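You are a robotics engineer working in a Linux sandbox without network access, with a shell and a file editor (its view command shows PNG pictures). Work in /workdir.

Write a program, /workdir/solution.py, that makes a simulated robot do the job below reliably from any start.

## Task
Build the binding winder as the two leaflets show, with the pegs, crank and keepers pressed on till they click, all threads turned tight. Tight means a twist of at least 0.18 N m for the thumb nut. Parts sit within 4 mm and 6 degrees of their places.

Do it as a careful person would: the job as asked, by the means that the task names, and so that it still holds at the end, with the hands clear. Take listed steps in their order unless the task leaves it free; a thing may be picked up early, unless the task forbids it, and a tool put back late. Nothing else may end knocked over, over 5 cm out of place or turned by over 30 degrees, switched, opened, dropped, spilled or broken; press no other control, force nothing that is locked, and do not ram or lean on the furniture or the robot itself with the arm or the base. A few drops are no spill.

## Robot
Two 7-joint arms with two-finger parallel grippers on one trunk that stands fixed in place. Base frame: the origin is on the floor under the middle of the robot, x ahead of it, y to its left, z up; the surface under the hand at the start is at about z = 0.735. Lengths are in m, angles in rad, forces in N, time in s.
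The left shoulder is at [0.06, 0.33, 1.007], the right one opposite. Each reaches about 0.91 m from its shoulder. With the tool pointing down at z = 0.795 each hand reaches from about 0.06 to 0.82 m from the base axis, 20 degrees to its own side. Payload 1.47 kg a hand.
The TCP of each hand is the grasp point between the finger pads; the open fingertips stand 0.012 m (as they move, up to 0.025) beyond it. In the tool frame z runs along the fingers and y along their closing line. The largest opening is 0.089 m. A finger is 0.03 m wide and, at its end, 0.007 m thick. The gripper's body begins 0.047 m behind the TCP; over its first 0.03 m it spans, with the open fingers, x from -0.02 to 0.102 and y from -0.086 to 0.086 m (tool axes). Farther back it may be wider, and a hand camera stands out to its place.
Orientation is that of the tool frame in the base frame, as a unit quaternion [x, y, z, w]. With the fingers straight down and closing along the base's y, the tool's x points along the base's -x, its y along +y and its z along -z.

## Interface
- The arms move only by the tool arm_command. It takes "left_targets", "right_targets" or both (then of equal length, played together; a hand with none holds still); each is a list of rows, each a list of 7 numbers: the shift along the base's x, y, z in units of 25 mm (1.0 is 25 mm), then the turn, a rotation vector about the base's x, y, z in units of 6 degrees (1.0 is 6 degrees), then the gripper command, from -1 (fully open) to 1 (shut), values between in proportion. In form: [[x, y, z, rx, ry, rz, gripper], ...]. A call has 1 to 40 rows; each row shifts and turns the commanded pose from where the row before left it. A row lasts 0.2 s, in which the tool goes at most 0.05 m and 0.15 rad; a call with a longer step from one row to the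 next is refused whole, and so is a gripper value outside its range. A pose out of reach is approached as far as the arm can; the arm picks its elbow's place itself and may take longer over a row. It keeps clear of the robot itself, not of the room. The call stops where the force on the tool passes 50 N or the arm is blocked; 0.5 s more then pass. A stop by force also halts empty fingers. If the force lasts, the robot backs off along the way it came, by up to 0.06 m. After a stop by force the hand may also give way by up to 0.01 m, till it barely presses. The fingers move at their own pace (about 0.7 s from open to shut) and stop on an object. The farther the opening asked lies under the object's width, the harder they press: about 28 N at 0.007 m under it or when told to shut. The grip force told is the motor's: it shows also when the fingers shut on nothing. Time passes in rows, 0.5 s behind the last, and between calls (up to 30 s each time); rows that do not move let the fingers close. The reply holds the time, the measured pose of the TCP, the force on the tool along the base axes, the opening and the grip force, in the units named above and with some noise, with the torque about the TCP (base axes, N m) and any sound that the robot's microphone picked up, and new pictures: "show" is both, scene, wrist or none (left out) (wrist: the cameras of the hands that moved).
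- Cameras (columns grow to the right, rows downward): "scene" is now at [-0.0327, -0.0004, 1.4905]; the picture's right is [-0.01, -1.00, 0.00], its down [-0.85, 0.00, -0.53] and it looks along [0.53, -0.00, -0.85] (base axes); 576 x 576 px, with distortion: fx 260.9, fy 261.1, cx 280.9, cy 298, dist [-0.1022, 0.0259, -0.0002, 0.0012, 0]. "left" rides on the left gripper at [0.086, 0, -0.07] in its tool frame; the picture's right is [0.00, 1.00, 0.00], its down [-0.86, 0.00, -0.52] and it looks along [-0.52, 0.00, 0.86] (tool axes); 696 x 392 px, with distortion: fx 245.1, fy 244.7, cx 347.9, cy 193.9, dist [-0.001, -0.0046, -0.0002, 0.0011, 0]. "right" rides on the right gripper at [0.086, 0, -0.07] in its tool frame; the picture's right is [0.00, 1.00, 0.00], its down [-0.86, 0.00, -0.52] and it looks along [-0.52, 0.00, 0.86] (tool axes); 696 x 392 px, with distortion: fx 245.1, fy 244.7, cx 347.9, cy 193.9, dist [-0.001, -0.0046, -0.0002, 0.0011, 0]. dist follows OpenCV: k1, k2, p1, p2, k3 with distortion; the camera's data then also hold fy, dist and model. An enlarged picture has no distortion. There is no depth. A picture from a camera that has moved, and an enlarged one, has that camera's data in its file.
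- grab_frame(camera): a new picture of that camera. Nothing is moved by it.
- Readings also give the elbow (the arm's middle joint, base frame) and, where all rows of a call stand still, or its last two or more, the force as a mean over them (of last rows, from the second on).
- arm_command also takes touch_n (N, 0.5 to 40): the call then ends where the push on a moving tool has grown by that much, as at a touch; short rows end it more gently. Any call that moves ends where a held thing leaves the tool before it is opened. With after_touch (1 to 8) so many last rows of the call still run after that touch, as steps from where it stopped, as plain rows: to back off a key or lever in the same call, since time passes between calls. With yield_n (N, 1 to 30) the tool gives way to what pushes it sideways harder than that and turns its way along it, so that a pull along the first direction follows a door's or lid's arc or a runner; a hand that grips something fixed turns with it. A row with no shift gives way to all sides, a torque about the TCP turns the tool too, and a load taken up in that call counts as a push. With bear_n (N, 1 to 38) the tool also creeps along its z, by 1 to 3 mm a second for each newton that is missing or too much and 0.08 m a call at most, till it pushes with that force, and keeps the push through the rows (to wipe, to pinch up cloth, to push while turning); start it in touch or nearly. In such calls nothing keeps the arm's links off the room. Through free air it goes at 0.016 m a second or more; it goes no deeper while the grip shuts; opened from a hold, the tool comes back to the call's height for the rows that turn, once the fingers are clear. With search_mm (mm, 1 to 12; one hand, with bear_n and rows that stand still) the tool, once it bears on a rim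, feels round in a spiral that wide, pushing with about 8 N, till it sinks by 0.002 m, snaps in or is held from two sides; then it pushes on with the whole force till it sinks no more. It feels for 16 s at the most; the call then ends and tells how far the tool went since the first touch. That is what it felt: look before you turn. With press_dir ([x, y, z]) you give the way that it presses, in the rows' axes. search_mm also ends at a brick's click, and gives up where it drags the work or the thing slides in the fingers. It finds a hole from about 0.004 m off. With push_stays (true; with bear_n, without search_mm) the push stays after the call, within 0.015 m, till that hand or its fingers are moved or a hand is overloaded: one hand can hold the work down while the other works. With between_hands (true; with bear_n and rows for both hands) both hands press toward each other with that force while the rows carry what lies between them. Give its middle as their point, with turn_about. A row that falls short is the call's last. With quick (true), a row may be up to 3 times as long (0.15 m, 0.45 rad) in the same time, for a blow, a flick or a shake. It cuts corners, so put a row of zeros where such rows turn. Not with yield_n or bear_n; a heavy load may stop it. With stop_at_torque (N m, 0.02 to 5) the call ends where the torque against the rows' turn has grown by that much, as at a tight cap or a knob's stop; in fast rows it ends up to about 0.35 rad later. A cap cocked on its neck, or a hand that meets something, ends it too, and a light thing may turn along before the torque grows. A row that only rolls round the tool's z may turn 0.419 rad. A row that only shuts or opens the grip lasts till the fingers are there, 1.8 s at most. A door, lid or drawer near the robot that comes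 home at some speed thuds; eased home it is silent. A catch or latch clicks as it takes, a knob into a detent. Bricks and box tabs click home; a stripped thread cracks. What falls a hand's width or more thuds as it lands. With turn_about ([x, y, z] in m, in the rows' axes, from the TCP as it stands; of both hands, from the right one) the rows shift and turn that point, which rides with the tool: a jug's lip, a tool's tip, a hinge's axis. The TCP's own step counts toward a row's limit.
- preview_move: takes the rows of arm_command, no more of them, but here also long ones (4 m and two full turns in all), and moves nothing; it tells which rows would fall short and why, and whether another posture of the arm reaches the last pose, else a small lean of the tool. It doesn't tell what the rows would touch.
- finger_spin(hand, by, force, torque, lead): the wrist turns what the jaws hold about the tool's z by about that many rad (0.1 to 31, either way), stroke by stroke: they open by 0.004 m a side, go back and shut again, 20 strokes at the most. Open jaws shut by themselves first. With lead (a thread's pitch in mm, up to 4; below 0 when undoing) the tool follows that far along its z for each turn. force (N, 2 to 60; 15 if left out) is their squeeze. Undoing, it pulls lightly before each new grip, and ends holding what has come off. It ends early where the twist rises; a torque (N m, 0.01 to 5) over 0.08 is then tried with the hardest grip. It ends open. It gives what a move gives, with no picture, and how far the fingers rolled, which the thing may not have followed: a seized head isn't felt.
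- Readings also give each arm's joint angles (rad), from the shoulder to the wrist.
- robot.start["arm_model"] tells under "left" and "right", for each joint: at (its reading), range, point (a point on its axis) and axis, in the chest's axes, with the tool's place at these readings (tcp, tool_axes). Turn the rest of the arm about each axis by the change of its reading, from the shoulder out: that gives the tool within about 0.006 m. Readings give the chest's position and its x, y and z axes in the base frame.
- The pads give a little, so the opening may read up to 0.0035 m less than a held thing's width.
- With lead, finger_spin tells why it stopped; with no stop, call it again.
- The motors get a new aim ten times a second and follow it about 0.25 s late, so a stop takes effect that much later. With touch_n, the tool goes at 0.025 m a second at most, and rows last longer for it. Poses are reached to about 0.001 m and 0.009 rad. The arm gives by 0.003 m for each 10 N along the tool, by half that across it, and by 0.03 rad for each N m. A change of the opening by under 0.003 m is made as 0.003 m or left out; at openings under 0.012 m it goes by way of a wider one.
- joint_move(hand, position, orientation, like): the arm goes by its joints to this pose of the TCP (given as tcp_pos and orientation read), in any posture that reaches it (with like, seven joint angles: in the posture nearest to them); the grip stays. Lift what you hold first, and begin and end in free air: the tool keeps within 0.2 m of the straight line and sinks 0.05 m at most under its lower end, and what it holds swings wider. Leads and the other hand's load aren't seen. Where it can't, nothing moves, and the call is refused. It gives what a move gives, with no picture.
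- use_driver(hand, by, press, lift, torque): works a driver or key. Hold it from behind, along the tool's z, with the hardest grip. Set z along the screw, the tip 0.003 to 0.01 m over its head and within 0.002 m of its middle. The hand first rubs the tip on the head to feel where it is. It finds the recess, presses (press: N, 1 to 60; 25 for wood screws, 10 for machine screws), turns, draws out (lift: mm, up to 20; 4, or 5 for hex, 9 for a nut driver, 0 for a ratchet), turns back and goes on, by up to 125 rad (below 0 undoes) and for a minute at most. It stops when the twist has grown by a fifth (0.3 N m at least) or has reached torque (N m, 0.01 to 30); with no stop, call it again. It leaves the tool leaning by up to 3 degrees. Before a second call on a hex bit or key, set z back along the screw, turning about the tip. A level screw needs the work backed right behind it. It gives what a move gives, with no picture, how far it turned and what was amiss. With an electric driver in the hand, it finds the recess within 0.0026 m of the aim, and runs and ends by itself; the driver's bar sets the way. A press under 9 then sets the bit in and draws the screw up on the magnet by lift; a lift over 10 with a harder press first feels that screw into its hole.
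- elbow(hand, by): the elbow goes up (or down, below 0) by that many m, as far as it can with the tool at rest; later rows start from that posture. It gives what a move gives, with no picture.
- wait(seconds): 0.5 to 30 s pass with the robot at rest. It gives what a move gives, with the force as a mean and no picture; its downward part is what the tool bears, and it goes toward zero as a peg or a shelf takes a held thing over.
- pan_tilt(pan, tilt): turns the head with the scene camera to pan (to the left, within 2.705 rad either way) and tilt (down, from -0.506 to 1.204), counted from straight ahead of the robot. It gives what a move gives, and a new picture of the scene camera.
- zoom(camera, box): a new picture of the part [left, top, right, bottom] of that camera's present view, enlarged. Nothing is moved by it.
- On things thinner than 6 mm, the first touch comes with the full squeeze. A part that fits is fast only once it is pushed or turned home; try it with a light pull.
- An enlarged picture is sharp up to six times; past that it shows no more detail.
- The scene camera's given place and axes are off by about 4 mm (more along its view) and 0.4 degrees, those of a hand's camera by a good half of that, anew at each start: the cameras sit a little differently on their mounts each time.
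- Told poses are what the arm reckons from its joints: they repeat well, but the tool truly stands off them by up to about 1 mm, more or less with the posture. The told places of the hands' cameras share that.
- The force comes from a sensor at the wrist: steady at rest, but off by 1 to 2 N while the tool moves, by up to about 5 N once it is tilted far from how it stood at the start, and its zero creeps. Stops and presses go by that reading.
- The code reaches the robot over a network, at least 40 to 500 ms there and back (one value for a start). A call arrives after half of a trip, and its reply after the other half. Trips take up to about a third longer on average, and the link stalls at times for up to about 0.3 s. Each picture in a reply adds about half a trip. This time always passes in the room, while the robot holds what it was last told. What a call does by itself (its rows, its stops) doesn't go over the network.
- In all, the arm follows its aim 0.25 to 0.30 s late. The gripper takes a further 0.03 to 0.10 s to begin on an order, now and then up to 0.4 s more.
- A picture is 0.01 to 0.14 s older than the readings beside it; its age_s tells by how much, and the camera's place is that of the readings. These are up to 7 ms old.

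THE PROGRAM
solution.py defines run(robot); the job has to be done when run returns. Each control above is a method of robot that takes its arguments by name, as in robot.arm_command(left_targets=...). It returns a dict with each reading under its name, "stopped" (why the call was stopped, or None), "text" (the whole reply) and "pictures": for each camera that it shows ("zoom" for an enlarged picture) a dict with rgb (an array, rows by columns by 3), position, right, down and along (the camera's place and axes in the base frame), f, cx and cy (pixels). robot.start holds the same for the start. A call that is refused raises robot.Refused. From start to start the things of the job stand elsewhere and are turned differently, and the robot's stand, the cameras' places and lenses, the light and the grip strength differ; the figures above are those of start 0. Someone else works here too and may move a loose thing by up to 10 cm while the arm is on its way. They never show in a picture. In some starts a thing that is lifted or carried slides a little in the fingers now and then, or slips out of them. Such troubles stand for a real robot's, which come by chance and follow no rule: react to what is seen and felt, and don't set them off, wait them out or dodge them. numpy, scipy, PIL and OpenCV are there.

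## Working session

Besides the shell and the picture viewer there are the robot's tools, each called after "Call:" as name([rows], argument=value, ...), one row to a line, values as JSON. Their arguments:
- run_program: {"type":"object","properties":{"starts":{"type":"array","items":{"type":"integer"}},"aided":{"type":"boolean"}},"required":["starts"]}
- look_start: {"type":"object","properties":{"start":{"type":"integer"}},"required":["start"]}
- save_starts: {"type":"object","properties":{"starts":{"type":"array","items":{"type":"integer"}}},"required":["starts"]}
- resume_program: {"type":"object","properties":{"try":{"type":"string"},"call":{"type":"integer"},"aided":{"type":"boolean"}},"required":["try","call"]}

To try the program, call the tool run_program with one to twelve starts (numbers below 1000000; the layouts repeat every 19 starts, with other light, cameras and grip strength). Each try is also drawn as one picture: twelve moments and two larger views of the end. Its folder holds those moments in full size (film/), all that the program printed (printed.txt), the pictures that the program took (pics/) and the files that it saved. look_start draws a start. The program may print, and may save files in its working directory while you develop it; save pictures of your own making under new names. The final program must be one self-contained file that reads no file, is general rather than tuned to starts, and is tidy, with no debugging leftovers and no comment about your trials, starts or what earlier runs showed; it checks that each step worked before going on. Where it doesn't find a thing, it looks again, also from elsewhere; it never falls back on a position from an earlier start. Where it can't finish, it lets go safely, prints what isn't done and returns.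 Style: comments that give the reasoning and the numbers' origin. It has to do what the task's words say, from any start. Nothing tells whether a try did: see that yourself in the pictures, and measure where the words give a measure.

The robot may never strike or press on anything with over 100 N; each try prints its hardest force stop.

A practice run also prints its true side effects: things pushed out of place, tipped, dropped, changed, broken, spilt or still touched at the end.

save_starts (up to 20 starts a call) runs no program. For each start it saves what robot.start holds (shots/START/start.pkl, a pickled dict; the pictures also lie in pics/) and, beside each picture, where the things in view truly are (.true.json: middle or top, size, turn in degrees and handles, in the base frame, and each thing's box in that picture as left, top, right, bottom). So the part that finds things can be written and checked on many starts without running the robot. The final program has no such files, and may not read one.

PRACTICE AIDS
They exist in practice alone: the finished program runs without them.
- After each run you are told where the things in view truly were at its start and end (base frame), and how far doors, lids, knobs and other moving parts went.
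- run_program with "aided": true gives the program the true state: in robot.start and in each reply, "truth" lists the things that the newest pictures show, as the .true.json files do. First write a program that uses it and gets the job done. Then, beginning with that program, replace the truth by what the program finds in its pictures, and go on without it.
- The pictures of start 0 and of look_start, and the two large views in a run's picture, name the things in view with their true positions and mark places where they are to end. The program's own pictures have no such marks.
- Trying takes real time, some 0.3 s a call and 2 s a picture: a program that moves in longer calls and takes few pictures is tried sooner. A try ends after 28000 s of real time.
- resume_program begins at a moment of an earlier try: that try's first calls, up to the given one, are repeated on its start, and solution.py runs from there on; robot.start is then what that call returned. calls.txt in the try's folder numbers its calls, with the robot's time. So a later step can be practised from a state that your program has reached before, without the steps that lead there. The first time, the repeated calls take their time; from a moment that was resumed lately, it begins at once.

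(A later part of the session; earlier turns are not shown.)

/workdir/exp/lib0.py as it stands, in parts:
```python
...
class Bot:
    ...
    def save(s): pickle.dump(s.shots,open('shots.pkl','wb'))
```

Call:
run_program(starts=[133,134,136,137,142,146,147])

```text
start 133: the program ran to its end; ended at 1495 s after 771 calls; force stops 0; side effects: none; picture: runs/034_start133/film.png
truly, at the start (base frame, m): winder base middle [0.428, -0.008, 0.755], turned -89.0 degrees; forked upright middle [0.433, 0.302, 0.79], turned 48.0 degrees; forked upright middle [0.366, 0.176, 0.79], turned 169.0 degrees; reel axle middle [0.588, -0.231, 0.811], turned -82.0 degrees; binding roll middle [0.31, -0.2, 0.76], turned 142.0 degrees; reel disc middle [0.375, -0.38, 0.75], turned 143.0 degrees; fork keeper middle [0.56, 0.011, 0.754], turned -176.0 degrees; guide peg middle [0.596, 0.158, 0.75], turned -131.0 degrees; fork keeper middle [0.283, 0.298, 0.754], turned -27.0 degrees; guide peg middle [0.464, -0.333, 0.751], turned -25.0 degrees; thumb nut middle [0.477, 0.435, 0.741], turned -158.0 degrees; red crank middle [0.527, 0.196, 0.753], turned -135.0 degrees; spindle rest block middle [0.517, -0.246, 0.757], turned -89.0 degrees; winder project board middle [0.438, -0.008, 0.739], turned -89.0 degrees
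truly, at the end (base frame, m): winder base middle [0.428, -0.008, 0.755], turned -89.0 degrees; forked upright middle [0.452, 0.037, 0.796], turned -89.0 degrees; forked upright middle [0.454, -0.053, 0.796], turned 91.0 degrees; reel axle middle [0.452, -0.014, 0.825], turned -179.0 degrees; binding roll middle [0.453, 0.0, 0.824], turned -179.0 degrees; reel disc middle [0.452, -0.023, 0.824], turned 1.0 degrees; fork keeper middle [0.452, 0.037, 0.843], turned -89.0 degrees; guide peg middle [0.375, 0.013, 0.782], turned 45.0 degrees; fork keeper middle [0.454, -0.053, 0.843], turned -88.0 degrees; guide peg middle [0.376, -0.032, 0.782], turned -70.0 degrees; thumb nut middle [0.452, -0.035, 0.825], turned 1.0 degrees; red crank middle [0.454, -0.086, 0.807], turned 1.0 degrees
Trying again: the left arm was stopped on its way: stopped (left hand): the held thing left the tool; the commanded pose is now the measured one
The binding winder is built.

start 134: the program ran to its end; ended at 1412 s after 845 calls; force stops 0; side effects: none; picture: runs/034_start134/film.png
truly, at the start (base frame, m): winder base middle [0.661, -0.019, 0.755], turned -2.0 degrees; forked upright middle [0.746, 0.152, 0.75], turned -172.0 degrees; forked upright middle [0.38, 0.248, 0.79], turned 73.0 degrees; reel axle middle [0.417, -0.056, 0.811], turned 60.0 degrees; binding roll middle [0.46, -0.21, 0.76], turned -125.0 degrees; reel disc middle [0.42, -0.36, 0.75], turned 134.0 degrees; fork keeper middle [0.464, 0.229, 0.754], turned 41.0 degrees; guide peg middle [0.535, -0.132, 0.751], turned 164.0 degrees; fork keeper middle [0.403, 0.307, 0.754], turned -131.0 degrees; guide peg middle [0.67, -0.401, 0.742], turned -89.0 degrees; thumb nut middle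 [0.396, 0.1, 0.75], turned -42.0 degrees; red crank middle [0.684, 0.323, 0.753], turned -162.0 degrees; spindle rest block middle [0.605, -0.24, 0.757], turned -90.0 degrees; winder project board middle [0.53, 0.0, 0.739], turned -90.0 degrees; reel leaflet middle [0.911, -0.387, 0.855], turned -82.0 degrees
truly, at the end (base frame, m): winder base middle [0.661, -0.019, 0.755], turned -3.0 degrees; forked upright middle [0.707, 0.003, 0.796], turned 177.0 degrees; forked upright middle [0.617, 0.008, 0.796], turned 177.0 degrees; reel axle middle [0.669, 0.006, 0.825], turned -93.0 degrees; binding roll middle [0.655, 0.006, 0.825], turned 87.0 degrees; reel disc middle [0.678, 0.005, 0.825], turned -93.0 degrees; fork keeper middle [0.707, 0.003, 0.843], turned -3.0 degrees; guide peg middle [0.636, -0.07, 0.782], turned 145.0 degrees; fork keeper middle [0.617, 0.008, 0.843], turned -3.0 degrees; guide peg middle [0.68, -0.072, 0.782], turned -94.0 degrees; thumb nut middle [0.69, 0.005, 0.825], turned -93.0 degrees; red crank middle [0.741, -0.002, 0.807], turned -93.0 degrees
Trying again: the hands cannot both get at the reel
Trying again: the fingers have lost the nut
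The binding winder is built.

start 136: the program ran to its end; ended at 1520 s after 768 calls; force stops 0; side effects: none; picture: runs/034_start136/film.png
truly, at the start (base frame, m): winder base middle [0.497, 0.069, 0.755], turned 39.0 degrees; forked upright middle [0.224, 0.169, 0.79], turned 166.0 degrees; forked upright middle [0.309, 0.45, 0.781], turned 115.0 degrees; reel axle middle [0.524, -0.136, 0.811], turned 162.0 degrees; binding roll middle [0.33, -0.074, 0.76], turned 71.0 degrees; reel disc middle [0.281, -0.213, 0.75], turned -69.0 degrees; fork keeper middle [0.257, 0.255, 0.754], turned 178.0 degrees; guide peg middle [0.255, 0.089, 0.751], turned -43.0 degrees; fork keeper middle [0.348, 0.006, 0.754], turned -164.0 degrees; guide peg middle [0.409, -0.07, 0.751], turned 158.0 degrees; thumb nut middle [0.331, 0.082, 0.75], turned -86.0 degrees; red crank middle [0.555, 0.376, 0.751], turned 165.0 degrees; spindle rest block middle [0.455, -0.19, 0.757], turned -90.0 degrees; winder project board middle [0.38, 0.05, 0.739], turned -90.0 degrees; leaflet middle [0.759, 0.064, 0.868], turned -81.0 degrees
truly, at the end (base frame, m): winder base middle [0.497, 0.069, 0.755], turned 39.0 degrees; forked upright middle [0.516, 0.117, 0.796], turned 39.0 degrees; forked upright middle [0.446, 0.061, 0.796], turned -141.0 degrees; reel axle middle [0.487, 0.093, 0.825], turned 129.0 degrees; binding roll middle [0.476, 0.084, 0.825], turned -51.0 degrees; reel disc middle [0.493, 0.098, 0.825], turned 129.0 degrees; fork keeper middle [0.446, 0.061, 0.843], turned 39.0 degrees; guide peg middle [0.513, 0.015, 0.782], turned -113.0 degrees; fork keeper middle [0.516, 0.117, 0.843], turned -141.0 degrees; guide peg middle [0.547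, 0.043, 0.781], turned 47.0 degrees; thumb nut middle [0.503, 0.106, 0.825], turned 129.0 degrees; red crank middle [0.541, 0.139, 0.807], turned 129.0 degrees
Trying again: the fingers did not close on the roll as meant
The binding winder is built.

start 137: the program ran to its end; ended at 812 s after 382 calls; force stops 0; side effects: none; picture: runs/034_start137/film.png
truly, at the start (base frame, m): winder base middle [0.4, 0.044, 0.755], turned 90.0 degrees; forked upright middle [0.626, 0.43, 0.79], turned 15.0 degrees; forked upright middle [0.338, 0.482, 0.79], turned 70.0 degrees; reel axle middle [0.551, -0.252, 0.802], turned 16.0 degrees; binding roll middle [0.536, 0.297, 0.76], turned 161.0 degrees; reel disc middle [0.4, -0.152, 0.75], turned 142.0 degrees; fork keeper middle [0.629, 0.151, 0.754], turned -165.0 degrees; guide peg middle [0.603, 0.1, 0.751], turned -95.0 degrees; fork keeper middle [0.408, 0.587, 0.745], turned 90.0 degrees; guide peg middle [0.711, 0.02, 0.742], turned 7.0 degrees; thumb nut middle [0.392, 0.289, 0.75], turned 83.0 degrees; red crank middle [0.524, 0.448, 0.753], turned -22.0 degrees; spindle rest block middle [0.555, -0.09, 0.757], turned -90.0 degrees; winder project board middle [0.48, 0.15, 0.739], turned -90.0 degrees; reel leaflet middle [0.782, -0.247, 0.855], turned -95.0 degrees
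truly, at the end (base frame, m): 
Trying again: the right arm was stopped on its way: stopped (right hand): the held thing left the tool; the commanded pose is now the measured one
Trying again: the disc is not in its place
Stopped: the disc could not be put in its place. Not done: slide the disc on, put the thumb nut on, turn the thumb nut tight, press the crank on, press the left peg in, press the right peg in, set the left upright in, set the right upright in, lay the reel into the forks, press the first keeper on, press the second keeper on.

start 142: the program ran to its end; ended at 1186 s after 715 calls; force stops 0; side effects: none; picture: runs/034_start142/film.png
truly, at the start (base frame, m): winder base middle [0.504, 0.215, 0.755], turned -60.0 degrees; forked upright middle [0.342, 0.268, 0.79], turned 128.0 degrees; forked upright middle [0.24, 0.413, 0.79], turned 46.0 degrees; reel axle middle [0.395, -0.094, 0.811], turned 57.0 degrees; binding roll middle [0.248, 0.095, 0.76], turned 19.0 degrees; reel disc middle [0.256, -0.162, 0.75], turned 179.0 degrees; fork keeper middle [0.497, 0.044, 0.754], turned -100.0 degrees; guide peg middle [0.329, 0.066, 0.751], turned 110.0 degrees; fork keeper middle [0.316, 0.336, 0.754], turned 140.0 degrees; guide peg middle [0.295, -0.06, 0.751], turned -9.0 degrees; thumb nut middle [0.434, 0.42, 0.75], turned -127.0 degrees; red crank middle [0.51, 0.53, 0.752], turned -6.0 degrees; spindle rest block middle [0.455, -0.094, 0.757], turned -90.0 degrees; winder project board middle [0.378, 0.146, 0.739], turned -90.0 degrees; reel leaflet middle [0.729, -0.281, 0.855], turned -89.0 degrees; leaflet middle [0.738, 0.165, 0.868], turned -86.0 degrees
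truly, at the end (base frame, m): winder base middle [0.504, 0.214, 0.755], turned -59.0 degrees; forked upright middle [0.503, 0.265, 0.796], turned -59.0 degrees; forked upright middle [0.548, 0.188, 0.796], turned 121.0 degrees; reel axle middle [0.529, 0.22, 0.825], turned -150.0 degrees; binding roll middle [0.522, 0.233, 0.825], turned -150.0 degrees; reel disc middle [0.533, 0.213, 0.825], turned 30.0 degrees; fork keeper middle [0.503, 0.265, 0.843], turned -59.0 degrees; guide peg middle [0.448, 0.207, 0.782], turned 90.0 degrees; fork keeper middle [0.548, 0.188, 0.843], turned -59.0 degrees; guide peg middle [0.471, 0.169, 0.782], turned -150.0 degrees; thumb nut middle [0.539, 0.202, 0.825], turned 30.0 degrees; red crank middle [0.564, 0.158, 0.807], turned -150.0 degrees
Trying again: the fingers did not close on the crank as meant
The binding winder is built.

start 146: the program ran to its end; ended at 1429 s after 775 calls; force stops 0; side effects: none; picture: runs/034_start146/film.png
truly, at the start (base frame, m): winder base middle [0.496, 0.125, 0.755], turned 136.0 degrees; forked upright middle [0.326, 0.341, 0.79], turned 75.0 degrees; forked upright middle [0.592, 0.307, 0.79], turned 2.0 degrees; reel axle middle [0.499, -0.302, 0.802], turned -5.0 degrees; binding roll middle [0.365, -0.071, 0.76], turned 162.0 degrees; reel disc middle [0.344, -0.226, 0.75], turned 6.0 degrees; fork keeper middle [0.349, 0.54, 0.745], turned 69.0 degrees; guide peg middle [0.628, -0.132, 0.751], turned -56.0 degrees; fork keeper middle [0.39, 0.285, 0.754], turned 95.0 degrees; guide peg middle [0.347, -0.146, 0.751], turned -176.0 degrees; thumb nut middle [0.345, 0.455, 0.75], turned -157.0 degrees; red crank middle [0.471, 0.445, 0.753],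 turned 148.0 degrees; winder project board middle [0.48, 0.1, 0.739], turned -90.0 degrees; spindle rest block middle [0.555, -0.14, 0.757], turned -90.0 degrees; leaflet middle [0.831, 0.212, 0.868], turned -94.0 degrees
truly, at the end (base frame, m): winder base middle [0.498, 0.123, 0.755], turned 137.0 degrees; forked upright middle [0.448, 0.136, 0.796], turned -44.0 degrees; forked upright middle [0.513, 0.074, 0.796], turned 136.0 degrees; reel axle middle [0.475, 0.111, 0.825], turned 46.0 degrees; binding roll middle [0.486, 0.102, 0.825], turned 46.0 degrees; reel disc middle [0.469, 0.117, 0.825], turned -134.0 degrees; fork keeper middle [0.513, 0.074, 0.843], turned 136.0 degrees; guide peg middle [0.517, 0.176, 0.782], turned 148.0 degrees; fork keeper middle [0.448, 0.136, 0.843], turned -44.0 degrees; guide peg middle [0.549, 0.146, 0.782], turned 144.0 degrees; thumb nut middle [0.46, 0.126, 0.825], turned 46.0 degrees; red crank middle [0.42, 0.158, 0.808], turned -134.0 degrees
Trying again: the right hand was stopped: stopped in row 5 (right hand): the held thing left the tool; the commanded pose is now the measured one
Trying again: the left arm was stopped on its way: stopped (left hand): the held thing left the tool; the commanded pose is now the measured one
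The binding winder is built.

start 147: the program ran to its end; ended at 1487 s after 766 calls; force stops 0; side effects: none; picture: runs/034_start147/film.png
truly, at the start (base frame, m): winder base middle [0.47, 0.15, 0.755], turned -90.0 degrees; forked upright middle [0.702, 0.483, 0.757], turned 88.0 degrees; forked upright middle [0.699, 0.301, 0.745], turned -39.0 degrees; reel axle middle [0.632, 0.034, 0.811], turned 72.0 degrees; binding roll middle [0.35, 0.01, 0.76], turned -83.0 degrees; reel disc middle [0.349, -0.146, 0.75], turned 93.0 degrees; fork keeper middle [0.345, 0.246, 0.754], turned 66.0 degrees; guide peg middle [0.635, 0.18, 0.751], turned -4.0 degrees; fork keeper middle [0.446, 0.416, 0.754], turned 77.0 degrees; guide peg middle [0.453, -0.077, 0.751], turned 77.0 degrees; thumb nut middle [0.515, 0.383, 0.75], turned -137.0 degrees; red crank middle [0.658, 0.419, 0.75], turned 29.0 degrees; winder project board middle [0.48, 0.15, 0.739], turned -90.0 degrees; spindle rest block middle [0.555, -0.09, 0.757], turned -90.0 degrees
truly, at the end (base frame, m): winder base middle [0.47, 0.151, 0.755], turned -90.0 degrees; forked upright middle [0.495, 0.106, 0.796], turned 91.0 degrees; forked upright middle [0.495, 0.196, 0.796], turned -90.0 degrees; reel axle middle [0.495, 0.144, 0.825], turned -180.0 degrees; binding roll middle [0.496, 0.158, 0.824], turned -180.0 degrees; reel disc middle [0.496, 0.135, 0.825], turned -180.0 degrees; fork keeper middle [0.495, 0.196, 0.843], turned -90.0 degrees; guide peg middle [0.418, 0.173, 0.782], turned 89.0 degrees; fork keeper middle [0.495, 0.106, 0.843], turned -89.0 degrees; guide peg middle [0.418, 0.129, 0.781], turned -89.0 degrees; thumb nut middle [0.496, 0.123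, 0.825], turned 0.0 degrees; red crank middle [0.496, 0.072, 0.807], turned -180.0 degrees
The binding winder is built.
```

```bash
cd /workdir; cat runs/034_start137/printed.txt; grep -v zoom runs/034_start137/calls.txt | sed -n '95,260p' | awk '{printf "%s:%s:%s ", $1,$2,substr($4,1,1)} END {print ""}'; ls runs/034_start137/pics | wc -l; ls runs/034_start137/film
```

```text
Trying again: the right arm was stopped on its way: stopped (right hand): the held thing left the tool; the commanded pose is now the measured one
Trying again: the disc is not in its place
Stopped: the disc could not be put in its place. Not done: slide the disc on, put the thumb nut on, turn the thumb nut tight, press the crank on, press the left peg in, press the right peg in, set the left upright in, set the right upright in, lay the reel into the forks, press the first keeper on, press the second keeper on.
149:323.0:a 150:327.1:j 157:353.7:a 158:357.2:j 159:358.3:a 161:361.6:a 162:363.4:j 163:364.4:a 165:368.4:a 166:369.7:a 167:371.0:a 168:372.3:a 169:374.7:a 170:378.4:a 171:381.4:a 173:386.0:a 174:388.1:j 175:389.1:a 177:393.0:a 178:394.3:a 179:396.7:a 180:400.4:a 181:403.4:a 183:406.6:a 184:409.4:j 185:410.4:a 187:413.8:a 188:416.4:a 189:420.1:a 190:423.4:a 192:426.8:a 193:428.2:j 194:429.3:a 196:433.1:a 197:435.9:a 198:439.5:a 199:442.8:a 201:445.9:a 202:447.3:j 203:448.4:a 205:452.3:a 206:453.6:a 207:454.8:a 208:456.1:a 209:458.8:a 210:462.5:a 211:465.8:a 213:469.2:a 214:470.6:j 215:471.7:a 217:475.1:a 218:476.4:a 219:477.7:a 220:479.0:a 221:481.7:a 222:485.4:a 223:488.7:a 225:492.2:a 226:493.6:j 227:494.9:a 229:498.2:a 230:499.5:a 231:502.2:a 232:505.9:a 233:509.2:a 235:512.5:a 236:514.0:j 237:515.0:a 239:518.5:a 240:521.3:a 241:525.0:a 242:528.3:a 244:531.9:a 245:533.3:j 246:534.4:a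 248:537.9:a 249:539.1:a 250:541.8:a 251:545.5:a 252:548.8:a 254:552.5:a 255:554.0:j 256:555.0:a 258:558.4:a 259:559.7:a 260:562.5:a 261:566.2:a 262:569.5:a 264:573.1:a 265:574.6:j 266:575.7:a 268:579.2:a 269:580.4:a 270:581.7:a 271:583.0:a 272:585.7:a 273:589.4:a 274:592.7:a 276:596.3:a 277:597.8:j 278:598.9:a 280:602.3:a 281:605.2:a 282:608.9:a 283:612.1:a 285:615.8:a 286:617.2:j 287:618.3:a 289:621.7:a 290:624.4:a 291:628.1:a 292:631.4:a 294:635.1:a 295:636.5:j 296:637.6:a 298:641.1:a 299:642.4:a 300:643.6:a 301:644.9:a 302:647.6:a 303:651.3:a 304:654.6:a 306:658.3:a 307:659.8:j 308:660.9:a 310:664.4:a 311:665.7:a 312:667.0:a 313:668.3:a 314:670.7:a 315:674.4:a 316:677.7:a 318:681.2:a 319:682.7:j 320:683.8:a 322:687.2:a 323:690.0:a 324:693.7:a 325:697.0:a 327:700.6:a 328:702.0:j 329:703.1:a 331:706.7:a 332:708.0:a 333:709.3:a 334:712.0:a 335:715.7:a 336:719.0:a 338:722.8:a 339:724.2:j 340:725.3:a 342:728.7:a 343:730.0:a 344:732.8:a 345:736.5:a 346:739.8:a 348:743.3:a 349:744.7:j 350:745.8:a 352:749.1:a 353:750.4:a 354:751.7:a 355:753.0:a 356:755.6:a 357:759.3:a 358:762.6:a 
212
00_0s.png
01_35s.png
02_58s.png
03_118s.png
04_158s.png
05_199s.png
06_248s.png
07_323s.png
08_420s.png
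09_549s.png
10_681s.png
11_812s.png
```

View /workdir/runs/034_start137/film.png

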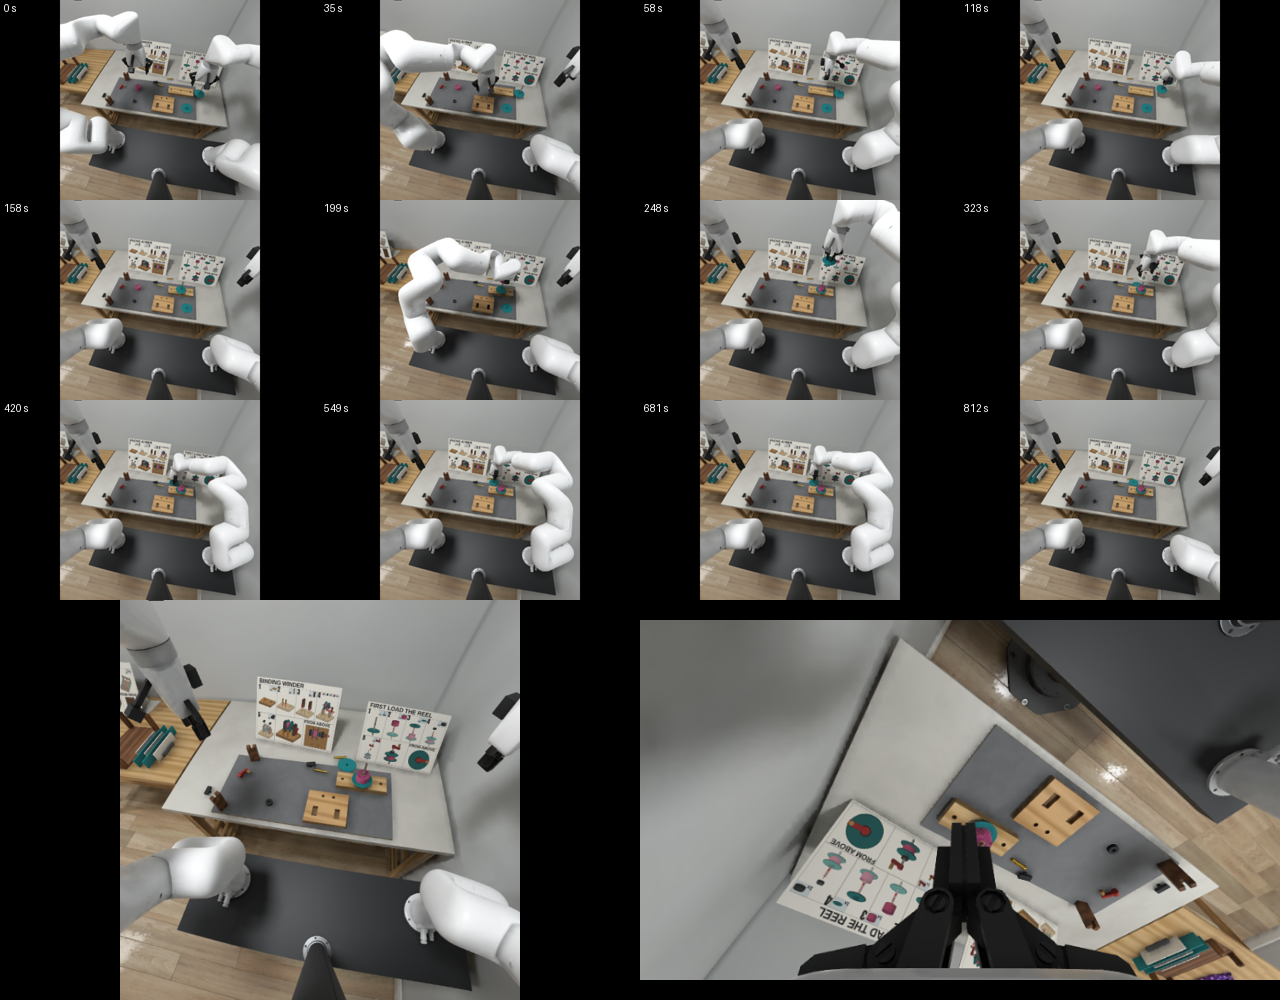

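```bash
cd /workdir; ls runs/034_start137/pics/*.png | sed 's/.*\///' | tr '\n' ' ' | cut -c1-2200; echo; grep -n "def dislodge" -B2 -A48 solution.py; grep -n "    def bring(" -A50 solution.py
```

```text
000_left.png 000_right.png 000_scene.png 008_zoom.png 009_zoom.png 010_zoom.png 011_zoom.png 012_zoom.png 013_zoom.png 017_zoom.png 020_zoom.png 022_zoom.png 025_zoom.png 030_zoom.png 033_zoom.png 035_zoom.png 038_zoom.png 040_zoom.png 041_zoom.png 042_zoom.png 043_zoom.png 044_zoom.png 046_zoom.png 050_zoom.png 065_zoom.png 066_zoom.png 067_zoom.png 070_zoom.png 071_zoom.png 072_zoom.png 084_zoom.png 089_zoom.png 104_zoom.png 105_zoom.png 106_zoom.png 107_zoom.png 109_zoom.png 111_zoom.png 112_zoom.png 113_zoom.png 125_zoom.png 132_zoom.png 150_zoom.png 151_zoom.png 152_zoom.png 153_zoom.png 154_zoom.png 155_zoom.png 161_zoom.png 162_zoom.png 163_zoom.png 168_zoom.png 169_zoom.png 170_zoom.png 174_zoom.png 175_zoom.png 176_zoom.png 180_zoom.png 181_zoom.png 182_zoom.png 183_zoom.png 184_zoom.png 185_zoom.png 190_zoom.png 194_zoom.png 203_zoom.png 207_zoom.png 214_zoom.png 218_zoom.png 224_zoom.png 228_zoom.png 234_zoom.png 238_zoom.png 246_zoom.png 251_zoom.png 259_zoom.png 264_zoom.png 270_zoom.png 274_zoom.png 280_zoom.png 284_zoom.png 291_zoom.png 295_zoom.png 301_zoom.png 305_zoom.png 314_zoom.png 318_zoom.png 324_zoom.png 328_zoom.png 333_zoom.png 337_zoom.png 346_zoom.png 350_zoom.png 358_zoom.png 363_zoom.png 368_zoom.png 372_zoom.png 380_zoom.png 384_zoom.png 390_zoom.png 394_zoom.png 403_zoom.png 407_zoom.png 414_zoom.png 418_zoom.png 426_zoom.png 

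2276-        return None
2277-
2278:    def dislodge(self, thing):
2279-        """Draw a part that cannot be gripped where it lies a little way toward the open, under the shut fingertips."""
2280-        self.world.doubts.append((thing.kind, thing.middle))
2281-        self.missed_grips = 0
2282-        if thing.carrier:
2283-            raise Setback(f"no hand gets at the {thing.kind}")
2284-        pieces = self.world.pieces(thing) + self.world.leaflets + [(WIDE_BOARD, self.world.board)]
2285-        around = [Solid(carry(T, solid.corners) / MM) for solid, T in pieces
2286-                  if carry(T, solid.corners)[:, 2].max() > thing.corners[:, 2].min() + 4 * MM]
2287-        obstacles = Hull(around, [0] * len(around))
2288-
2289-        def openness(way):
2290-            skin = carry(shifted(thing.T, DRAG * heading(way * DEG)), thing.shape.skin)
2291-            return obstacles.gap(skin, 0.03) - 0.2 * norm(skin.mean(0)[:2] - HANDY_PLACE)
2292-
2293-        def top():
2294-            skin = carry(thing.T, thing.shape.skin)
2295-            under_tips = np.linalg.norm((skin - thing.middle)[:, :2], axis=1) < 16 * MM
2296-            return np.r_[thing.middle[:2], skin[under_tips, 2].max()]
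2297-
2298-        way, planned = max(range(0, 360, 15), key=openness), top()
2299-        hand, T, q = self.stance_over(planned + 7 * MM * UP, fingertip(0), FINGERTIP_LEANS, 0, 0.06, (way, way + 180))
2300-        hand.set_opening(0)
2301-        self.go_to(hand, q)
2302-        hand.command([hand.row()])
2303-        self.find_again(hand, thing)
2304-        if norm(top() - planned) < 0.01:
2305-            hand.settle(shifted(T, top() - planned))
2306-            hand.move(shifted(hand.T, -12 * MM * UP), 1.5 * MM, touch_n=3)
2307-            rows = [hand.row()] * 2 + [hand.row(heading(way * DEG) * DRAG / 12)] * 12
2308-            hand.command(rows, bear_n=4, press_dir=[0, 0, -1])
2309-            hand.go(shifted(hand.T, 0.06 * UP), 6 * MM, rest=1)
2310-            self.find_again(hand, thing)
2311-
2312-    def take(self, thing, reach):
2313-        """Pick a thing up.  False if it lies so that the planned grip will not do, or has only been turned over."""
2314-        hand = self.hands[reach.hand]
2315-        self.go_to(hand, reach.q)
2316-        hand.command([hand.row(opening=reach.opening)] * 2)
2317-        planned = thing.T
2318-        if thing.carrier:
2319-            self.measure_stand(self.views_of(hand, thing), thing)
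2320-        else:
2321-            self.find_again(hand, thing)
2322-        grip = Grips(thing.kind, [(reach.grip, reach.width, 0, 0)], proven=True)
2323-        site = Site(self.room(hand, thing, care=reach.care / 2), hand.name, grip, thing.T, True, reach.seat, hand.q)
2324-        reach = distance(thing.kind, thing.T, planned) < 0.02 and site.best(0)
2325-        if not reach or not hand.is_near(reach.path[0]):
2326-            self.shunned += [self.last_stance] * int(distance(thing.kind, thing.T, planned) < 0.02)
2522:    def bring(self, seat):
2523-        """Get a part of the seat's kind onto the seat, by way of stopovers if need be."""
2524-        setbacks = 0
2525-        for _ in range(24):
2526-            try:
2527-                # A grip that has failed twice is given up for a new one.
2528-                thing = self.advance(seat, new_grip=setbacks % 3 == 2)
2529-                if thing:
2530-                    return thing
2531-            except Setback as setback:
2532-                setbacks += 1
2533-                if setbacks > 11:
2534-                    break
2535-                self.recover(setback, seat)
2536-        raise GiveUp(f"the {seat.kind} could not be put in its place")
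2537-
2538-    def note_loss(self, hand, seat):
2539-        """See whether the fingers have shut on nothing.  A part lost over its seat may well have dropped into it."""
2540-        hand.command([hand.row()] * 3)
2541-        if hand.width < 4 * MM:
2542-            thing, hand.load = hand.load, None
2543-            over_seat = seat and norm((thing.T - seat.T)[:2, 3]) < 0.015
2544-            thing.put(seat.T if over_seat else thing.T, seat=seat if over_seat else None)
2545-
2546-    def back_off(self, seat=None):
2547-        """Bring both hands up from the work; an empty one opens and leaves along its fingers."""
2548-        for hand in self.hands.values():
2549-            if hand.load:
2550-                self.note_loss(hand, seat)
2551-            if hand.load:
2552-                self.held_width = hand.width
2553-                hand.move(shifted(hand.T, 0.04 * UP), 10 * MM)
2554-            elif hand.T[2, 3] < 0.95:
2555-                if hand.asked < hand.width - 3 * MM:
2556-                    hand.set_opening(min(hand.width + 10 * MM, FULL_OPENING))
2557-                hand.move(shifted(hand.T, -0.06 * hand.T[:3, 2]), 10 * MM)
2558-
2559-    def recover(self, setback, seat=None):
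2560-        """Get clear and look at everything anew.  The next attempt comes from another side, unless much worse."""
2561-        print(f"Trying again: {setback}")
2562-        self.shunned.append(self.last_stance)
2563-        for _ in range(3):
2564-            with contextlib.suppress(Setback):
2565-                self.back_off(seat)
2566-                return self.take_stock()
2567-        raise GiveUp("the arms cannot get clear of the work")
2568-
2569-    def press(self, thing):
2570-        """Push a part home with the shut fingertips.  True once it has clicked."""
2571-        def top():
2572-            # A keeper can only sit over the middle of its upright, which is measured much better than the black keeper.
```

```bash
cd /workdir; python3 - <<'E'
from PIL import Image, ImageDraw
import json
n=['190','194','203','207','214','218','284','372']
W=Image.new('RGB',(1280,720))
for i,k in enumerate(n):
    im=Image.open(f'runs/034_start137/pics/{k}_zoom.png').convert('RGB'); im.thumbnail((320,360))
    ImageDraw.Draw(im).text((4,4),k,fill='yellow'); W.paste(im,(i%4*320,i//4*360))
W.save('v/f137.png')
E
grep -n "    def advance(" -A42 solution.py; grep -n "^def plan_transfer" -A50 solution.py; grep -n "^DRAG" solution.py; grep -n "def is_overturned" -A8 solution.py
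```

```text
2489:    def advance(self, seat, new_grip):
2490-        """Do the next thing toward getting a part onto the seat.  Returns the part once it is seen to be there."""
2491-        thing = next((thing for thing in self.world.things if thing.seat is seat), None)
2492-        if thing:
2493-            if self.inspect(thing, SLACK.get(thing.kind, 0)):
2494-                return thing
2495-            thing.put(thing.T)
2496-            raise Setback(f"the {thing.kind} is not in its place")
2497-        hand = next((hand for hand in self.hands.values() if hand.load), None)
2498-        if hand is None:
2499-            things = [thing for thing in self.world.all(seat.kind) if thing.carrier is None or thing.kind == "reel"]
2500-            if not things:
2501-                # A part that is nowhere else to be seen may be on its seat after all.
2502-                self.world.things.append(Thing(seat.kind, seat.T))
2503-                return self.world.things[-1].put(seat.T, seat=seat)
2504-            plan = self.plan(things, seat)
2505-            if not plan:
2506-                return self.dislodge(things[self.rig.chance.integers(len(things))])
2507-            thing, take, leave = plan
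2508-            if self.missed_grips > 2:
2509-                return self.dislodge(thing)
2510-            hand = self.hands[take.hand]
2511-            if not self.take(thing, take):
2512-                return None
2513-            if not leave.seat:
2514-                return self.set_down(hand, leave.part)
2515-        elif new_grip:
2516-            return self.set_down(hand)
2517-        thing, reach = hand.load, self.reach_for(hand, seat.T, seat)
2518-        if not reach:
2519-            return self.set_down(hand)
2520-        return thing if self.insert(hand, seat, reach) else None
2521-
2522-    def bring(self, seat):
2523-        """Get a part of the seat's kind onto the seat, by way of stopovers if need be."""
2524-        setbacks = 0
2525-        for _ in range(24):
2526-            try:
2527-                # A grip that has failed twice is given up for a new one.
2528-                thing = self.advance(seat, new_grip=setbacks % 3 == 2)
2529-                if thing:
2530-                    return thing
2531-            except Setback as setback:
1689:def plan_transfer(world, thing, seat, rooms):
1690-    """How to take the thing next and where to leave it: on its seat if that goes well, or else at a stopover.
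1691-
1692-    rooms holds each hand's Room.
1693-    """
1694-    overturned = is_overturned(thing.kind, thing.T)
1695-    grips = rim_grips() if overturned else grips_for(thing.kind)
1696-    takes = {hand: Site(rooms[hand], hand, grips, thing.T, True, thing.seat) for hand in HANDS}
1697-    if overturned:
1698-        reaches = filter(None, (take.best(g) for take in takes.values() for g in range(len(grips.keys))))
1699-        return min(((reach.cost, reach, reach) for reach in reaches), key=lambda plan: plan[0], default=None)
1700-    seats = {hand: Site(rooms[hand], hand, grips, seat.T, False, seat) for hand in HANDS}
1701-
1702-    def cheapest(sites, targets, limit, patience):
1703-        best = None
1704-        for hand in HANDS:
1705-            best = best_pair(sites[hand], targets[hand], best[0] if best else limit, patience) or best
1706-        return best
1707-
1708-    best = cheapest(takes, seats, np.inf, 30)
1709-    if best and best[0] < FAIR_COST:
1710-        return best
1711-    # A stopover counts by the dearer of its two legs, and has to be clearly better.
1712-    limit, blind = best[0] - 1 if best else np.inf, []
1713-    for T in stopovers(world, thing):
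1714-        first = cheapest(takes, {hand: Site(rooms[hand], hand, grips, T, False) for hand in HANDS}, limit, 3)
1715-        if first:
1716-            second = cheapest({hand: Site(rooms[hand], hand, grips, T, True) for hand in HANDS}, seats, limit, 3)
1717-            if second:
1718-                best, limit = first, max(first[0], second[0])
1719-                if limit < FAIR_COST - 1:
1720-                    break
1721-            else:
1722-                blind.append(first)
1723-    # With no way in two legs, any stopover that turns the part over is a step forward.
1724-    turning = [leg for leg in blind if angle_between(leg[2].part[2, :3], leg[1].part[2, :3]) > 30 * DEG]
1725-    return best or min(turning or blind, key=lambda leg: leg[0], default=None)
1726-
1727-
1728-# ---------------------------------------------------------------------------------------------
1729-# The robot
1730-# ---------------------------------------------------------------------------------------------
1731-
1732-class Hand:
1733-    """One arm with its gripper.  It can stand in as the carrier of a Thing."""
1734-
1735-    def __init__(self, rig, name):
1736-        self.rig, self.name, self.load = rig, name, None
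1737-        self.asked = self.width
1738-
1739-    def reading(self, what):
2247:DRAG = 24 * MM                  # a part that rolls goes half as far, and so stays under the 31 mm wide fingertips
1491:def is_overturned(kind, T):
1492-    return kind == "disc" and T[2, 2] < 0
1493-
1494-
1495-def rim_grips():
1496-    """Grips for a disc that has fallen on its hub.  It is 1 mm wider than the jaws open, so the slanting fingertips
1497-    pinch it 15 mm short of its middle, where they pass its rim with 2 mm to spare."""
1498-    grips, width = [], 2 * np.sqrt(45 ** 2 - 15 ** 2) * MM
1499-    for key, (tilt, flip) in enumerate(itertools.product((38, 45, 52, 60), (1, -1))):
```

View /workdir/v/f137.png

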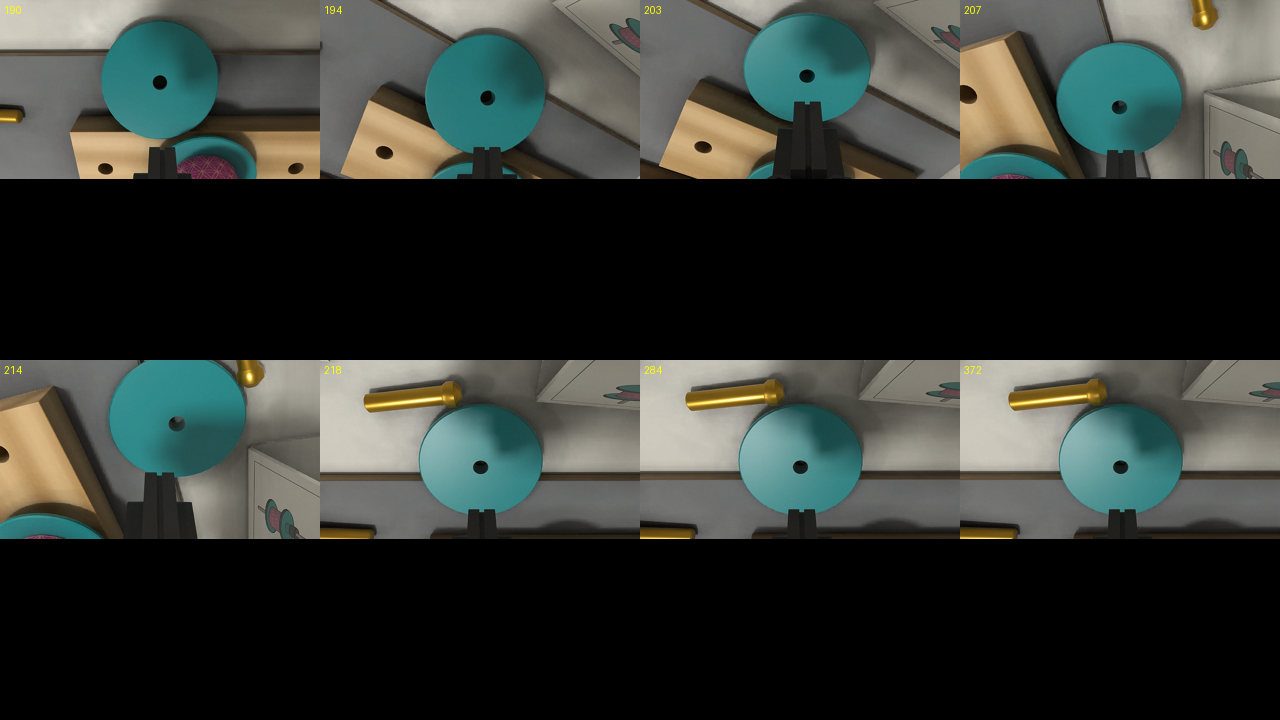

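```bash
cd /workdir; cat x120.py; cat src/z_dev.py | tail -60; sed -n 128,165p runs/034_start137/calls.txt | awk '{printf "%s:%s:%s ", $1,$2,substr($4,1,1)} END {print ""}'; grep -n "def __init__(self, robot" -A12 solution.py; grep -n "def take_stock" -A40 solution.py
```

```text
def _furnish(self, view):
    board = find_board(view); W = self.world = World(board, [find_leaflet(view, board, *l) for l in LEAFLETS])
    base, block = W.things = [Thing('base', pose(rot(UP * -12 * DEG), (0.406, 0.131, BOARD_Z))), Thing('block', pose(rot(UP * -90 * DEG), (0.455, -0.09, BOARD_Z)))]
    for kind, x, y in (('peg', -22, -52), ('peg', 22, -52), ('upright', -45, 25), ('upright', 45, 25)):
        s = Seat(kind, base, at_mm(x, y, 6), 16, 3); t = Thing(kind, s.T); t.put(s.T, seat=s); W.things.append(t)
    self.stock = ['reel'] + ['peg', 'upright', 'keeper'] * 2
    for h in self.hands.values(): h.set_opening(FULL_OPENING)
    return [base, block]
Lookout.furnish = _furnish
_rig_init = Rig.__init__
def _rig_new(self, robot):
    pictures = {c: robot.grab_frame(camera=c)['pictures'][c] for c in ('scene', 'left', 'right')}
    _rig_init(self, types.SimpleNamespace(start={**robot.start, 'pictures': pictures})); self.robot = robot
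Rig.__init__ = _rig_new
            ok = inner(self, *a); return ok
        finally:
            P = thing.offset if name == 'measure_load' else thing.T
            d = inverse(off) @ thing.offset; rec.update(after=P.copy(), ok=ok); _S['rec'].append(rec)
            mv = (carry(thing.offset, thing.shape.centre) - carry(off, thing.shape.centre)) if name == 'measure_load' else thing.middle - carry(before, thing.shape.centre)
            sh = max([s for _, s in _S['fits']] or [0]) if name == 'refind' else _share(P)
            seat = f"seat off {carry(inverse(thing.seat.T), thing.T[:3, 3]) * 1000}" if name == 'measure_standing' else ''
            _log(f" M{len(_S['rec']) - 1}", name, thing.kind, '' if ok is None else ok, f"share {sh:.2f} moved {mv * 1000} turn {rotvec(d[:3, :3]) / DEG} {seat} {time.time() - t0:.0f}s", _truth(thing))
    setattr(Lookout, name, outer)
_watch('refind', lambda v, t: t, lambda v, t: [v])
_watch('measure_flat', lambda v, t: t, lambda v, t: v)
_watch('measure_standing', lambda v, t, *r: t, lambda v, *r: v)
_watch('measure_load', lambda v, h: h.load, lambda v, h: v)
def _describe(r):
    T = r.path[1]; return f"{r.hand[0]} w{r.width * 1000:.0f} tilt{angle_between(T[:3, 2], -UP) / DEG:.0f} az{np.arctan2(T[1, 2], T[0, 2]) / DEG:.0f} c{r.cost:.1f} short{r.short * 1000:.0f} open{r.opening * 1000:.0f} care{r.care}"
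_plan = Handler.plan
def _h_plan(self, things, seat):
    t0 = time.time(); _S['rec'].append(dict(name='plan', n=_S['n'], kind=seat.kind, world=_snap(self.world))); r = _plan(self, things, seat)
    if r is None: _log('PLAN none'); return r
    _log(f"PLAN M{len(_S['rec']) - 1}", seat.kind, _describe(r[1]), '->', _describe(r[2]), 'seat' if r[2].seat else 'stopover', f"{time.time() - t0:.0f}s real {time.time() - _T0:.0f}"); return r
Handler.plan = _h_plan
def _announce(cls, name):
    inner = getattr(cls, name)
    def outer(self, *a):
        _log(name.upper(), *[x.kind for x in a if hasattr(x, 'kind')]); r = inner(self, *a)
        if name == 'take_stock':
            for t in self.world.things: _log('     ', t.kind, t.middle * 1000, _truth(t))
        if name.startswith('calibrate'): _log('     ', {k: (C[:3, 3] * 1000, rotvec(C[:3, :3]) / DEG * 10) for k, C in self.rig.corrections.items()})
        return r
    setattr(cls, name, outer)
for _c, _n in ((Lookout, 'take_stock'), (Lookout, 'inspect'), (Lookout, 'calibrate_hand'), (Lookout, 'calibrate_head'), (Handler, 'take'), (Handler, 'dislodge'), (Handler, 'set_down'), (Handler, 'insert'), (Handler, 'press'), (Builder, 'screw_nut')): _announce(_c, _n)
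import sys, types, zlib, base64
_M = sys.modules['ckmod'] = types.ModuleType('ckmod')
for _c in (Builder, Rig, Hand, World, Thing, Seat, Solid): _c.__module__ = 'ckmod'; setattr(_M, _c.__name__, _c)
def _checkpoint(k, step):
    def outer(b, *a):
        robot, lenses, readings = b.rig.robot, b.rig.lenses, b.rig.readings
        b.rig.robot = None; b.rig.lenses = {c: {**L, 'rgb': np.zeros(L['rgb'].shape, np.uint8)} for c, L in lenses.items()}
        b.rig.readings = {x: v for x, v in readings.items() if x not in ('pictures', 'truth')}
        pickle.dump((_S['n'], zlib.compress(pickle.dumps(b))), open(f'ck{k}.pkl', 'wb'))
        b.rig.robot, b.rig.lenses, b.rig.readings = robot, lenses, readings
        _log(f'STEP {k}', _NAMES[k], 'real', round(time.time() - _T0)); pickle.dump(_S['rec'], open('rec.pkl', 'wb'))
        try: return step(b, *a)
        except BaseException: _log(traceback.format_exc()); raise
    return outer
_NAMES = [j[0] for j in JOB]
JOB[:] = [(j[0], _checkpoint(k, j[1]), *j[2:]) for k, j in enumerate(JOB)]
_run = run
def run(robot):
    JOB[:] = [JOB[k] for k in STEPS]
    if STATE:
        _S['n'], blob = pickle.loads(base64.b64decode(STATE)); b = pickle.loads(zlib.decompress(blob)); b.rig.robot = robot
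        b.__dict__.setdefault('last_stance', None); b.__dict__.setdefault('shunned', []); b.world and b.world.__dict__.setdefault('doubts', [])
        b.rig.readings.update({x: v for x, v in robot.start.items() if x != 'pictures'})
        Builder.__init__ = lambda self, robot: self.__dict__.update(b.__dict__)
    try: _run(robot)
    except BaseException:
        _log(traceback.format_exc()); _print(traceback.format_exc()[-400:])
    finally:
        _log('END real', round(time.time() - _T0)); pickle.dump(_S['rec'], open('rec.pkl', 'wb'))
128:260.9:z 129:261.4:z 130:261.9:z 131:288.4:a 132:291.4:j 133:292.5:a 134:292.8:z 135:293.3:z 136:293.8:z 137:300.2:a 138:302.6:j 139:303.7:a 140:304.0:z 141:304.5:z 142:305.0:z 143:310.7:a 144:314.3:j 145:315.3:a 146:315.6:z 147:316.1:z 148:316.6:z 149:323.0:a 150:327.1:j 151:327.4:z 152:327.9:z 153:328.3:z 154:328.8:z 155:329.3:z 156:329.8:z 157:353.7:a 158:357.2:j 159:358.3:a 160:358.6:z 161:361.6:a 162:363.4:j 163:364.4:a 164:364.8:z 165:368.4:a 
1879:    def __init__(self, robot):
1880-        self.robot, self.readings, self.lenses = robot, dict(robot.start), dict(robot.start["pictures"])
1881-        self.hands = {name: Hand(self, name) for name in HANDS}
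1882-        self.corrections = {camera: np.eye(4) for camera in self.lenses}
1883-        self.clicks = 0
1884-        self.chance = np.random.default_rng(0)
1885-
1886-    def call(self, control, **arguments):
1887-        try:
1888-            reply = getattr(self.robot, control)(**arguments)
1889-        except self.robot.Refused as reason:
1890-            raise Refusal(f"{control} was refused: {reason}") from None
1891-        self.readings.update(reply)
--
1963:    def __init__(self, robot):
1964-        self.rig, self.world = Rig(robot), None
1965-        self.hands = self.rig.hands
1966-        self.last_stance, self.shunned = None, []
1967-        self.stock = ["axle", "roll", "disc", "nut", "crank"] + ["peg", "upright", "keeper"] * 2
1968-        self.all_found = False
1969-        self.imagine_wall()
1970-
1971-    def imagine_wall(self):
1972-        """Until the board is found, the wall is taken to be as close to the right arm as still lets it park."""
1973-        hand = self.hands["right"]
1974-        outermost = (arm_balls(hand.name, [hand.q, PARKED[hand.name]])[..., 1] - BALL_RADII).min()
1975-        for spare in (0.015, 0.02, 0.03, 0.045, 0.07):
--
2253:    def __init__(self, robot):
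2254-        super().__init__(robot)
2255-        self.held_width = 0
2256-        self.missed_grips = 0       # in a row
2257-
2258-    def check_load(self, hand):
2259-        if abs(hand.width - self.held_width) > 4 * MM:
2260-            raise Setback(f"the {hand.load.kind} has slipped")
2261-
2262-    def held_grip(self, hand):
2263-        return Grips(hand.load.kind, [(inverse(hand.load.offset), self.held_width, 0, 0)], proven=True)
2264-
2265-    def plan(self, things, seat):
2085:    def take_stock(self, view=None):
2086-        """Find all the parts that lie about, afresh."""
2087-        view = view or self.overview()
2088-        for thing in self.world.loose():
2089-            self.world.things.remove(thing)
2090-        flats = [thing for thing in self.world.things if thing.kind in FLATS]
2091-        missing, self.all_found = list(self.stock), False
2092-        for thing in self.world.things:
2093-            if thing.carrier:
2094-                missing.remove(thing.kind)
2095-        for view in self.vantages(view):
2096-            flats = [flat for flat in flats if not self.refind(view, flat)]
2097-            for thing in find_parts(view, self.world, missing):
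2098-                missing.remove(thing.kind)
2099-            if not missing and not flats:
2100-                break
2101-        self.all_found = True
2102-        if flats:
2103-            raise GiveUp(f"the {flats[0].kind} is no longer to be seen")
2104-
2105-    def refind(self, view, thing):
2106-        """Look for a loose thing anywhere in the view, and correct its pose; False if it is not there."""
2107-        everything = self.world.things
2108-        self.world.things = [other for other in everything if other is not thing and not other.rides_on(thing)]
2109-        found = find_parts(view, self.world, [thing.kind], thing.T)
2110-        self.world.things = everything
2111-        for again in found:
2112-            thing.T = nearest_twin(thing.kind, again.T, thing.T)
2113-        return bool(found)
2114-
2115-    def find_again(self, hand, thing):
2116-        """Look at a loose thing with the hand's camera, and all round its place if it has been moved."""
2117-        if self.refind(self.rig.look(hand.name, thing.corners, 0.025), thing):
2118-            return
2119-        around = thing.middle + rectangle(0, 0, 0, 0.14, 0.14)
2120-        if not (self.refind(self.rig.survey(hand.name, around, 2, 2), thing)
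2121-                and self.refind(self.rig.look(hand.name, thing.corners, 0.025), thing)):
2122-            self.world.doubts.append((thing.kind, thing.middle))
2123-            raise Setback(f"the {thing.kind} is not where it was")
2124-
2125-    def measure_flat(self, views, flat):
```

```bash
cd /workdir; sed -n '/^class Builder/,$p' solution.py | grep -vE '^\s*$' | sed -n '/    def set_up/,$p' | cut -c1-130 | head -130; grep -n "^class Seat" -A22 solution.py; grep -n "def settled" -A22 solution.py; grep -n "def gap" -A14 solution.py | head -40
```

```text
1533:class Seat:
1534-    """A part's place on its carrier.  It goes on along the carrier's z, touching over the last travel mm;
1535-    it may be let go up to drop mm short, where the fingers have no room to go on."""
1536-
1537-    def __init__(self, kind, carrier, offset, travel, drop=0):
1538-        self.kind, self.carrier, self.offset, self.travel, self.drop = kind, carrier, offset, travel * MM, drop * MM
1539-
1540-    @property
1541-    def T(self):
1542-        return self.carrier.T @ self.offset
1543-
1544-    @property
1545-    def axis(self):
1546-        return self.carrier.T[:3, 2]
1547-
1548-
1549-class Reach:
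1550-    """How a hand gets to a part's place: the tool's poses on the way, and the posture to begin in."""
1551-
1552-    def __init__(self, site, g, v, opening, path, q, cost):
1553-        self.hand, self.seat, self.grip, self.width = site.hand, site.seat, site.grips.poses[g], site.grips.widths[g]
1554-        self.part, self.short, self.care = site.poses[v], site.shorts[v], site.room.care
1555-        self.opening, self.path, self.q, self.cost = opening, path, q, cost
763:    def settled(self, kind, T):
764-        """The pose lowered or raised until the part touches what is under it."""
765-        skin = carry(T, SHAPES[kind].skin)
766-        return shifted(T, -UP * (skin[:, 2] - self.floor(skin, kind)).min())
767-
768-    def at_edge(self, kind, T):
769-        """The outward directions of those edges of the board that run under the part."""
770-        local = carry(inverse(self.board) @ T, SHAPES[kind].corners)
771-        return [self.board[:3, k] * side for k, half in ((0, 0.38), (1, 0.17)) for side in (-1, 1)
772-                if (side * local[:, k]).min() - 6 * MM < half < (side * local[:, k]).max() + 6 * MM]
773-
774-    def resting(self, kind, tilt):
775-        """Knowledge for a fit: the part lies on something, within this tilt of a way in which it can lie."""
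776-        def knowledge(T):
777-            expected = shifted(levelled(kind, T)[0], self.settled(kind, T)[:3, 3] - T[:3, 3])
778-            return near_pose(SHAPES[kind], expected, (0.02, 0.02, (0.25 + tilt) * MM), (tilt, tilt, 0.5))(T)
779-        return knowledge
780-
781-    def fit_resting(self, views, kind, T, reach, others=()):
782-        """Poses of a loose part near T, level and aslant, each with the share of its edges that were found."""
783-        shape = SHAPES[kind]
784-        fits = [fit(views, shape, levelled(kind, T)[0], self.resting(kind, 0.005), reach, others)]
785-        starts, middle = [] if kind in FLATS else [T], carry(fits[0][0], shape.centre)
153:    def gap(self, points):
154-        """Distance of points from the piece (a little short near edges), below zero inside."""
155-        return (points @ self.normals.T - self.offsets).max(-1)
156-
157-    def hides(self, eye, points, skin):
158-        """Which points the piece, grown by skin, hides from the eye."""
159-        rate = (points - eye) @ self.normals.T
160-        room = self.offsets + skin - self.normals @ eye
161-        t = room / np.where(np.abs(rate) < 1e-12, 1e-12, rate)
162-        enter = np.where(rate < -1e-12, t, 0).max(1)
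163-        leave = np.where(rate > -1e-12, t, 1).min(1)
164-        return enter < np.minimum(leave, 1)
165-
166-
167-def cuboid(xs, ys, zs, colour=None):
--
1159:    def gaps(self, points):
1160-        return np.maximum.reduceat(self.normals @ points.T - self.offsets[:, None], self.starts).min(0)
1161-
1162:    def gap(self, points, limit):
1163-        """The least distance to any of the points, up to the limit."""
1164-        points = points[((points > self.low - limit) & (points < self.high + limit)).all(1)]
1165-        return min(limit, self.gaps(points).min()) if len(points) else limit
1166-
1167-
1168-def bracket(outline, half_width, side=1):
1169-    return Solid([(x, side * y, z) for x in (-half_width, half_width) for y, z in outline])
1170-
1171-
1172-GRIPPER_BODY = [
1173-    Solid([(a * x, b * y, z) for a in (-1, 1) for b in (-1, 1)
1174-           for x, y, z in ((20, 32, -47), (24, 51, -75), (37.5, 51, -110), (37.5, 45, -150))]),
1175-    lathe([(39, -150), (53, -158), (53, -172), (39, -182)], sides=8),
1176-    cuboid((-58, -30), (-22, 22), (-120, -82)),
--
1362:    def gap(q):
1363-        T = tool_at(hand, q)
1364-        return min(room.floor_gap(hull, T), room.things_gap(hull, T, 0.03), room.arm_gap(hand, q) + 0.012)
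1365-
1366-    def corners(q):
```

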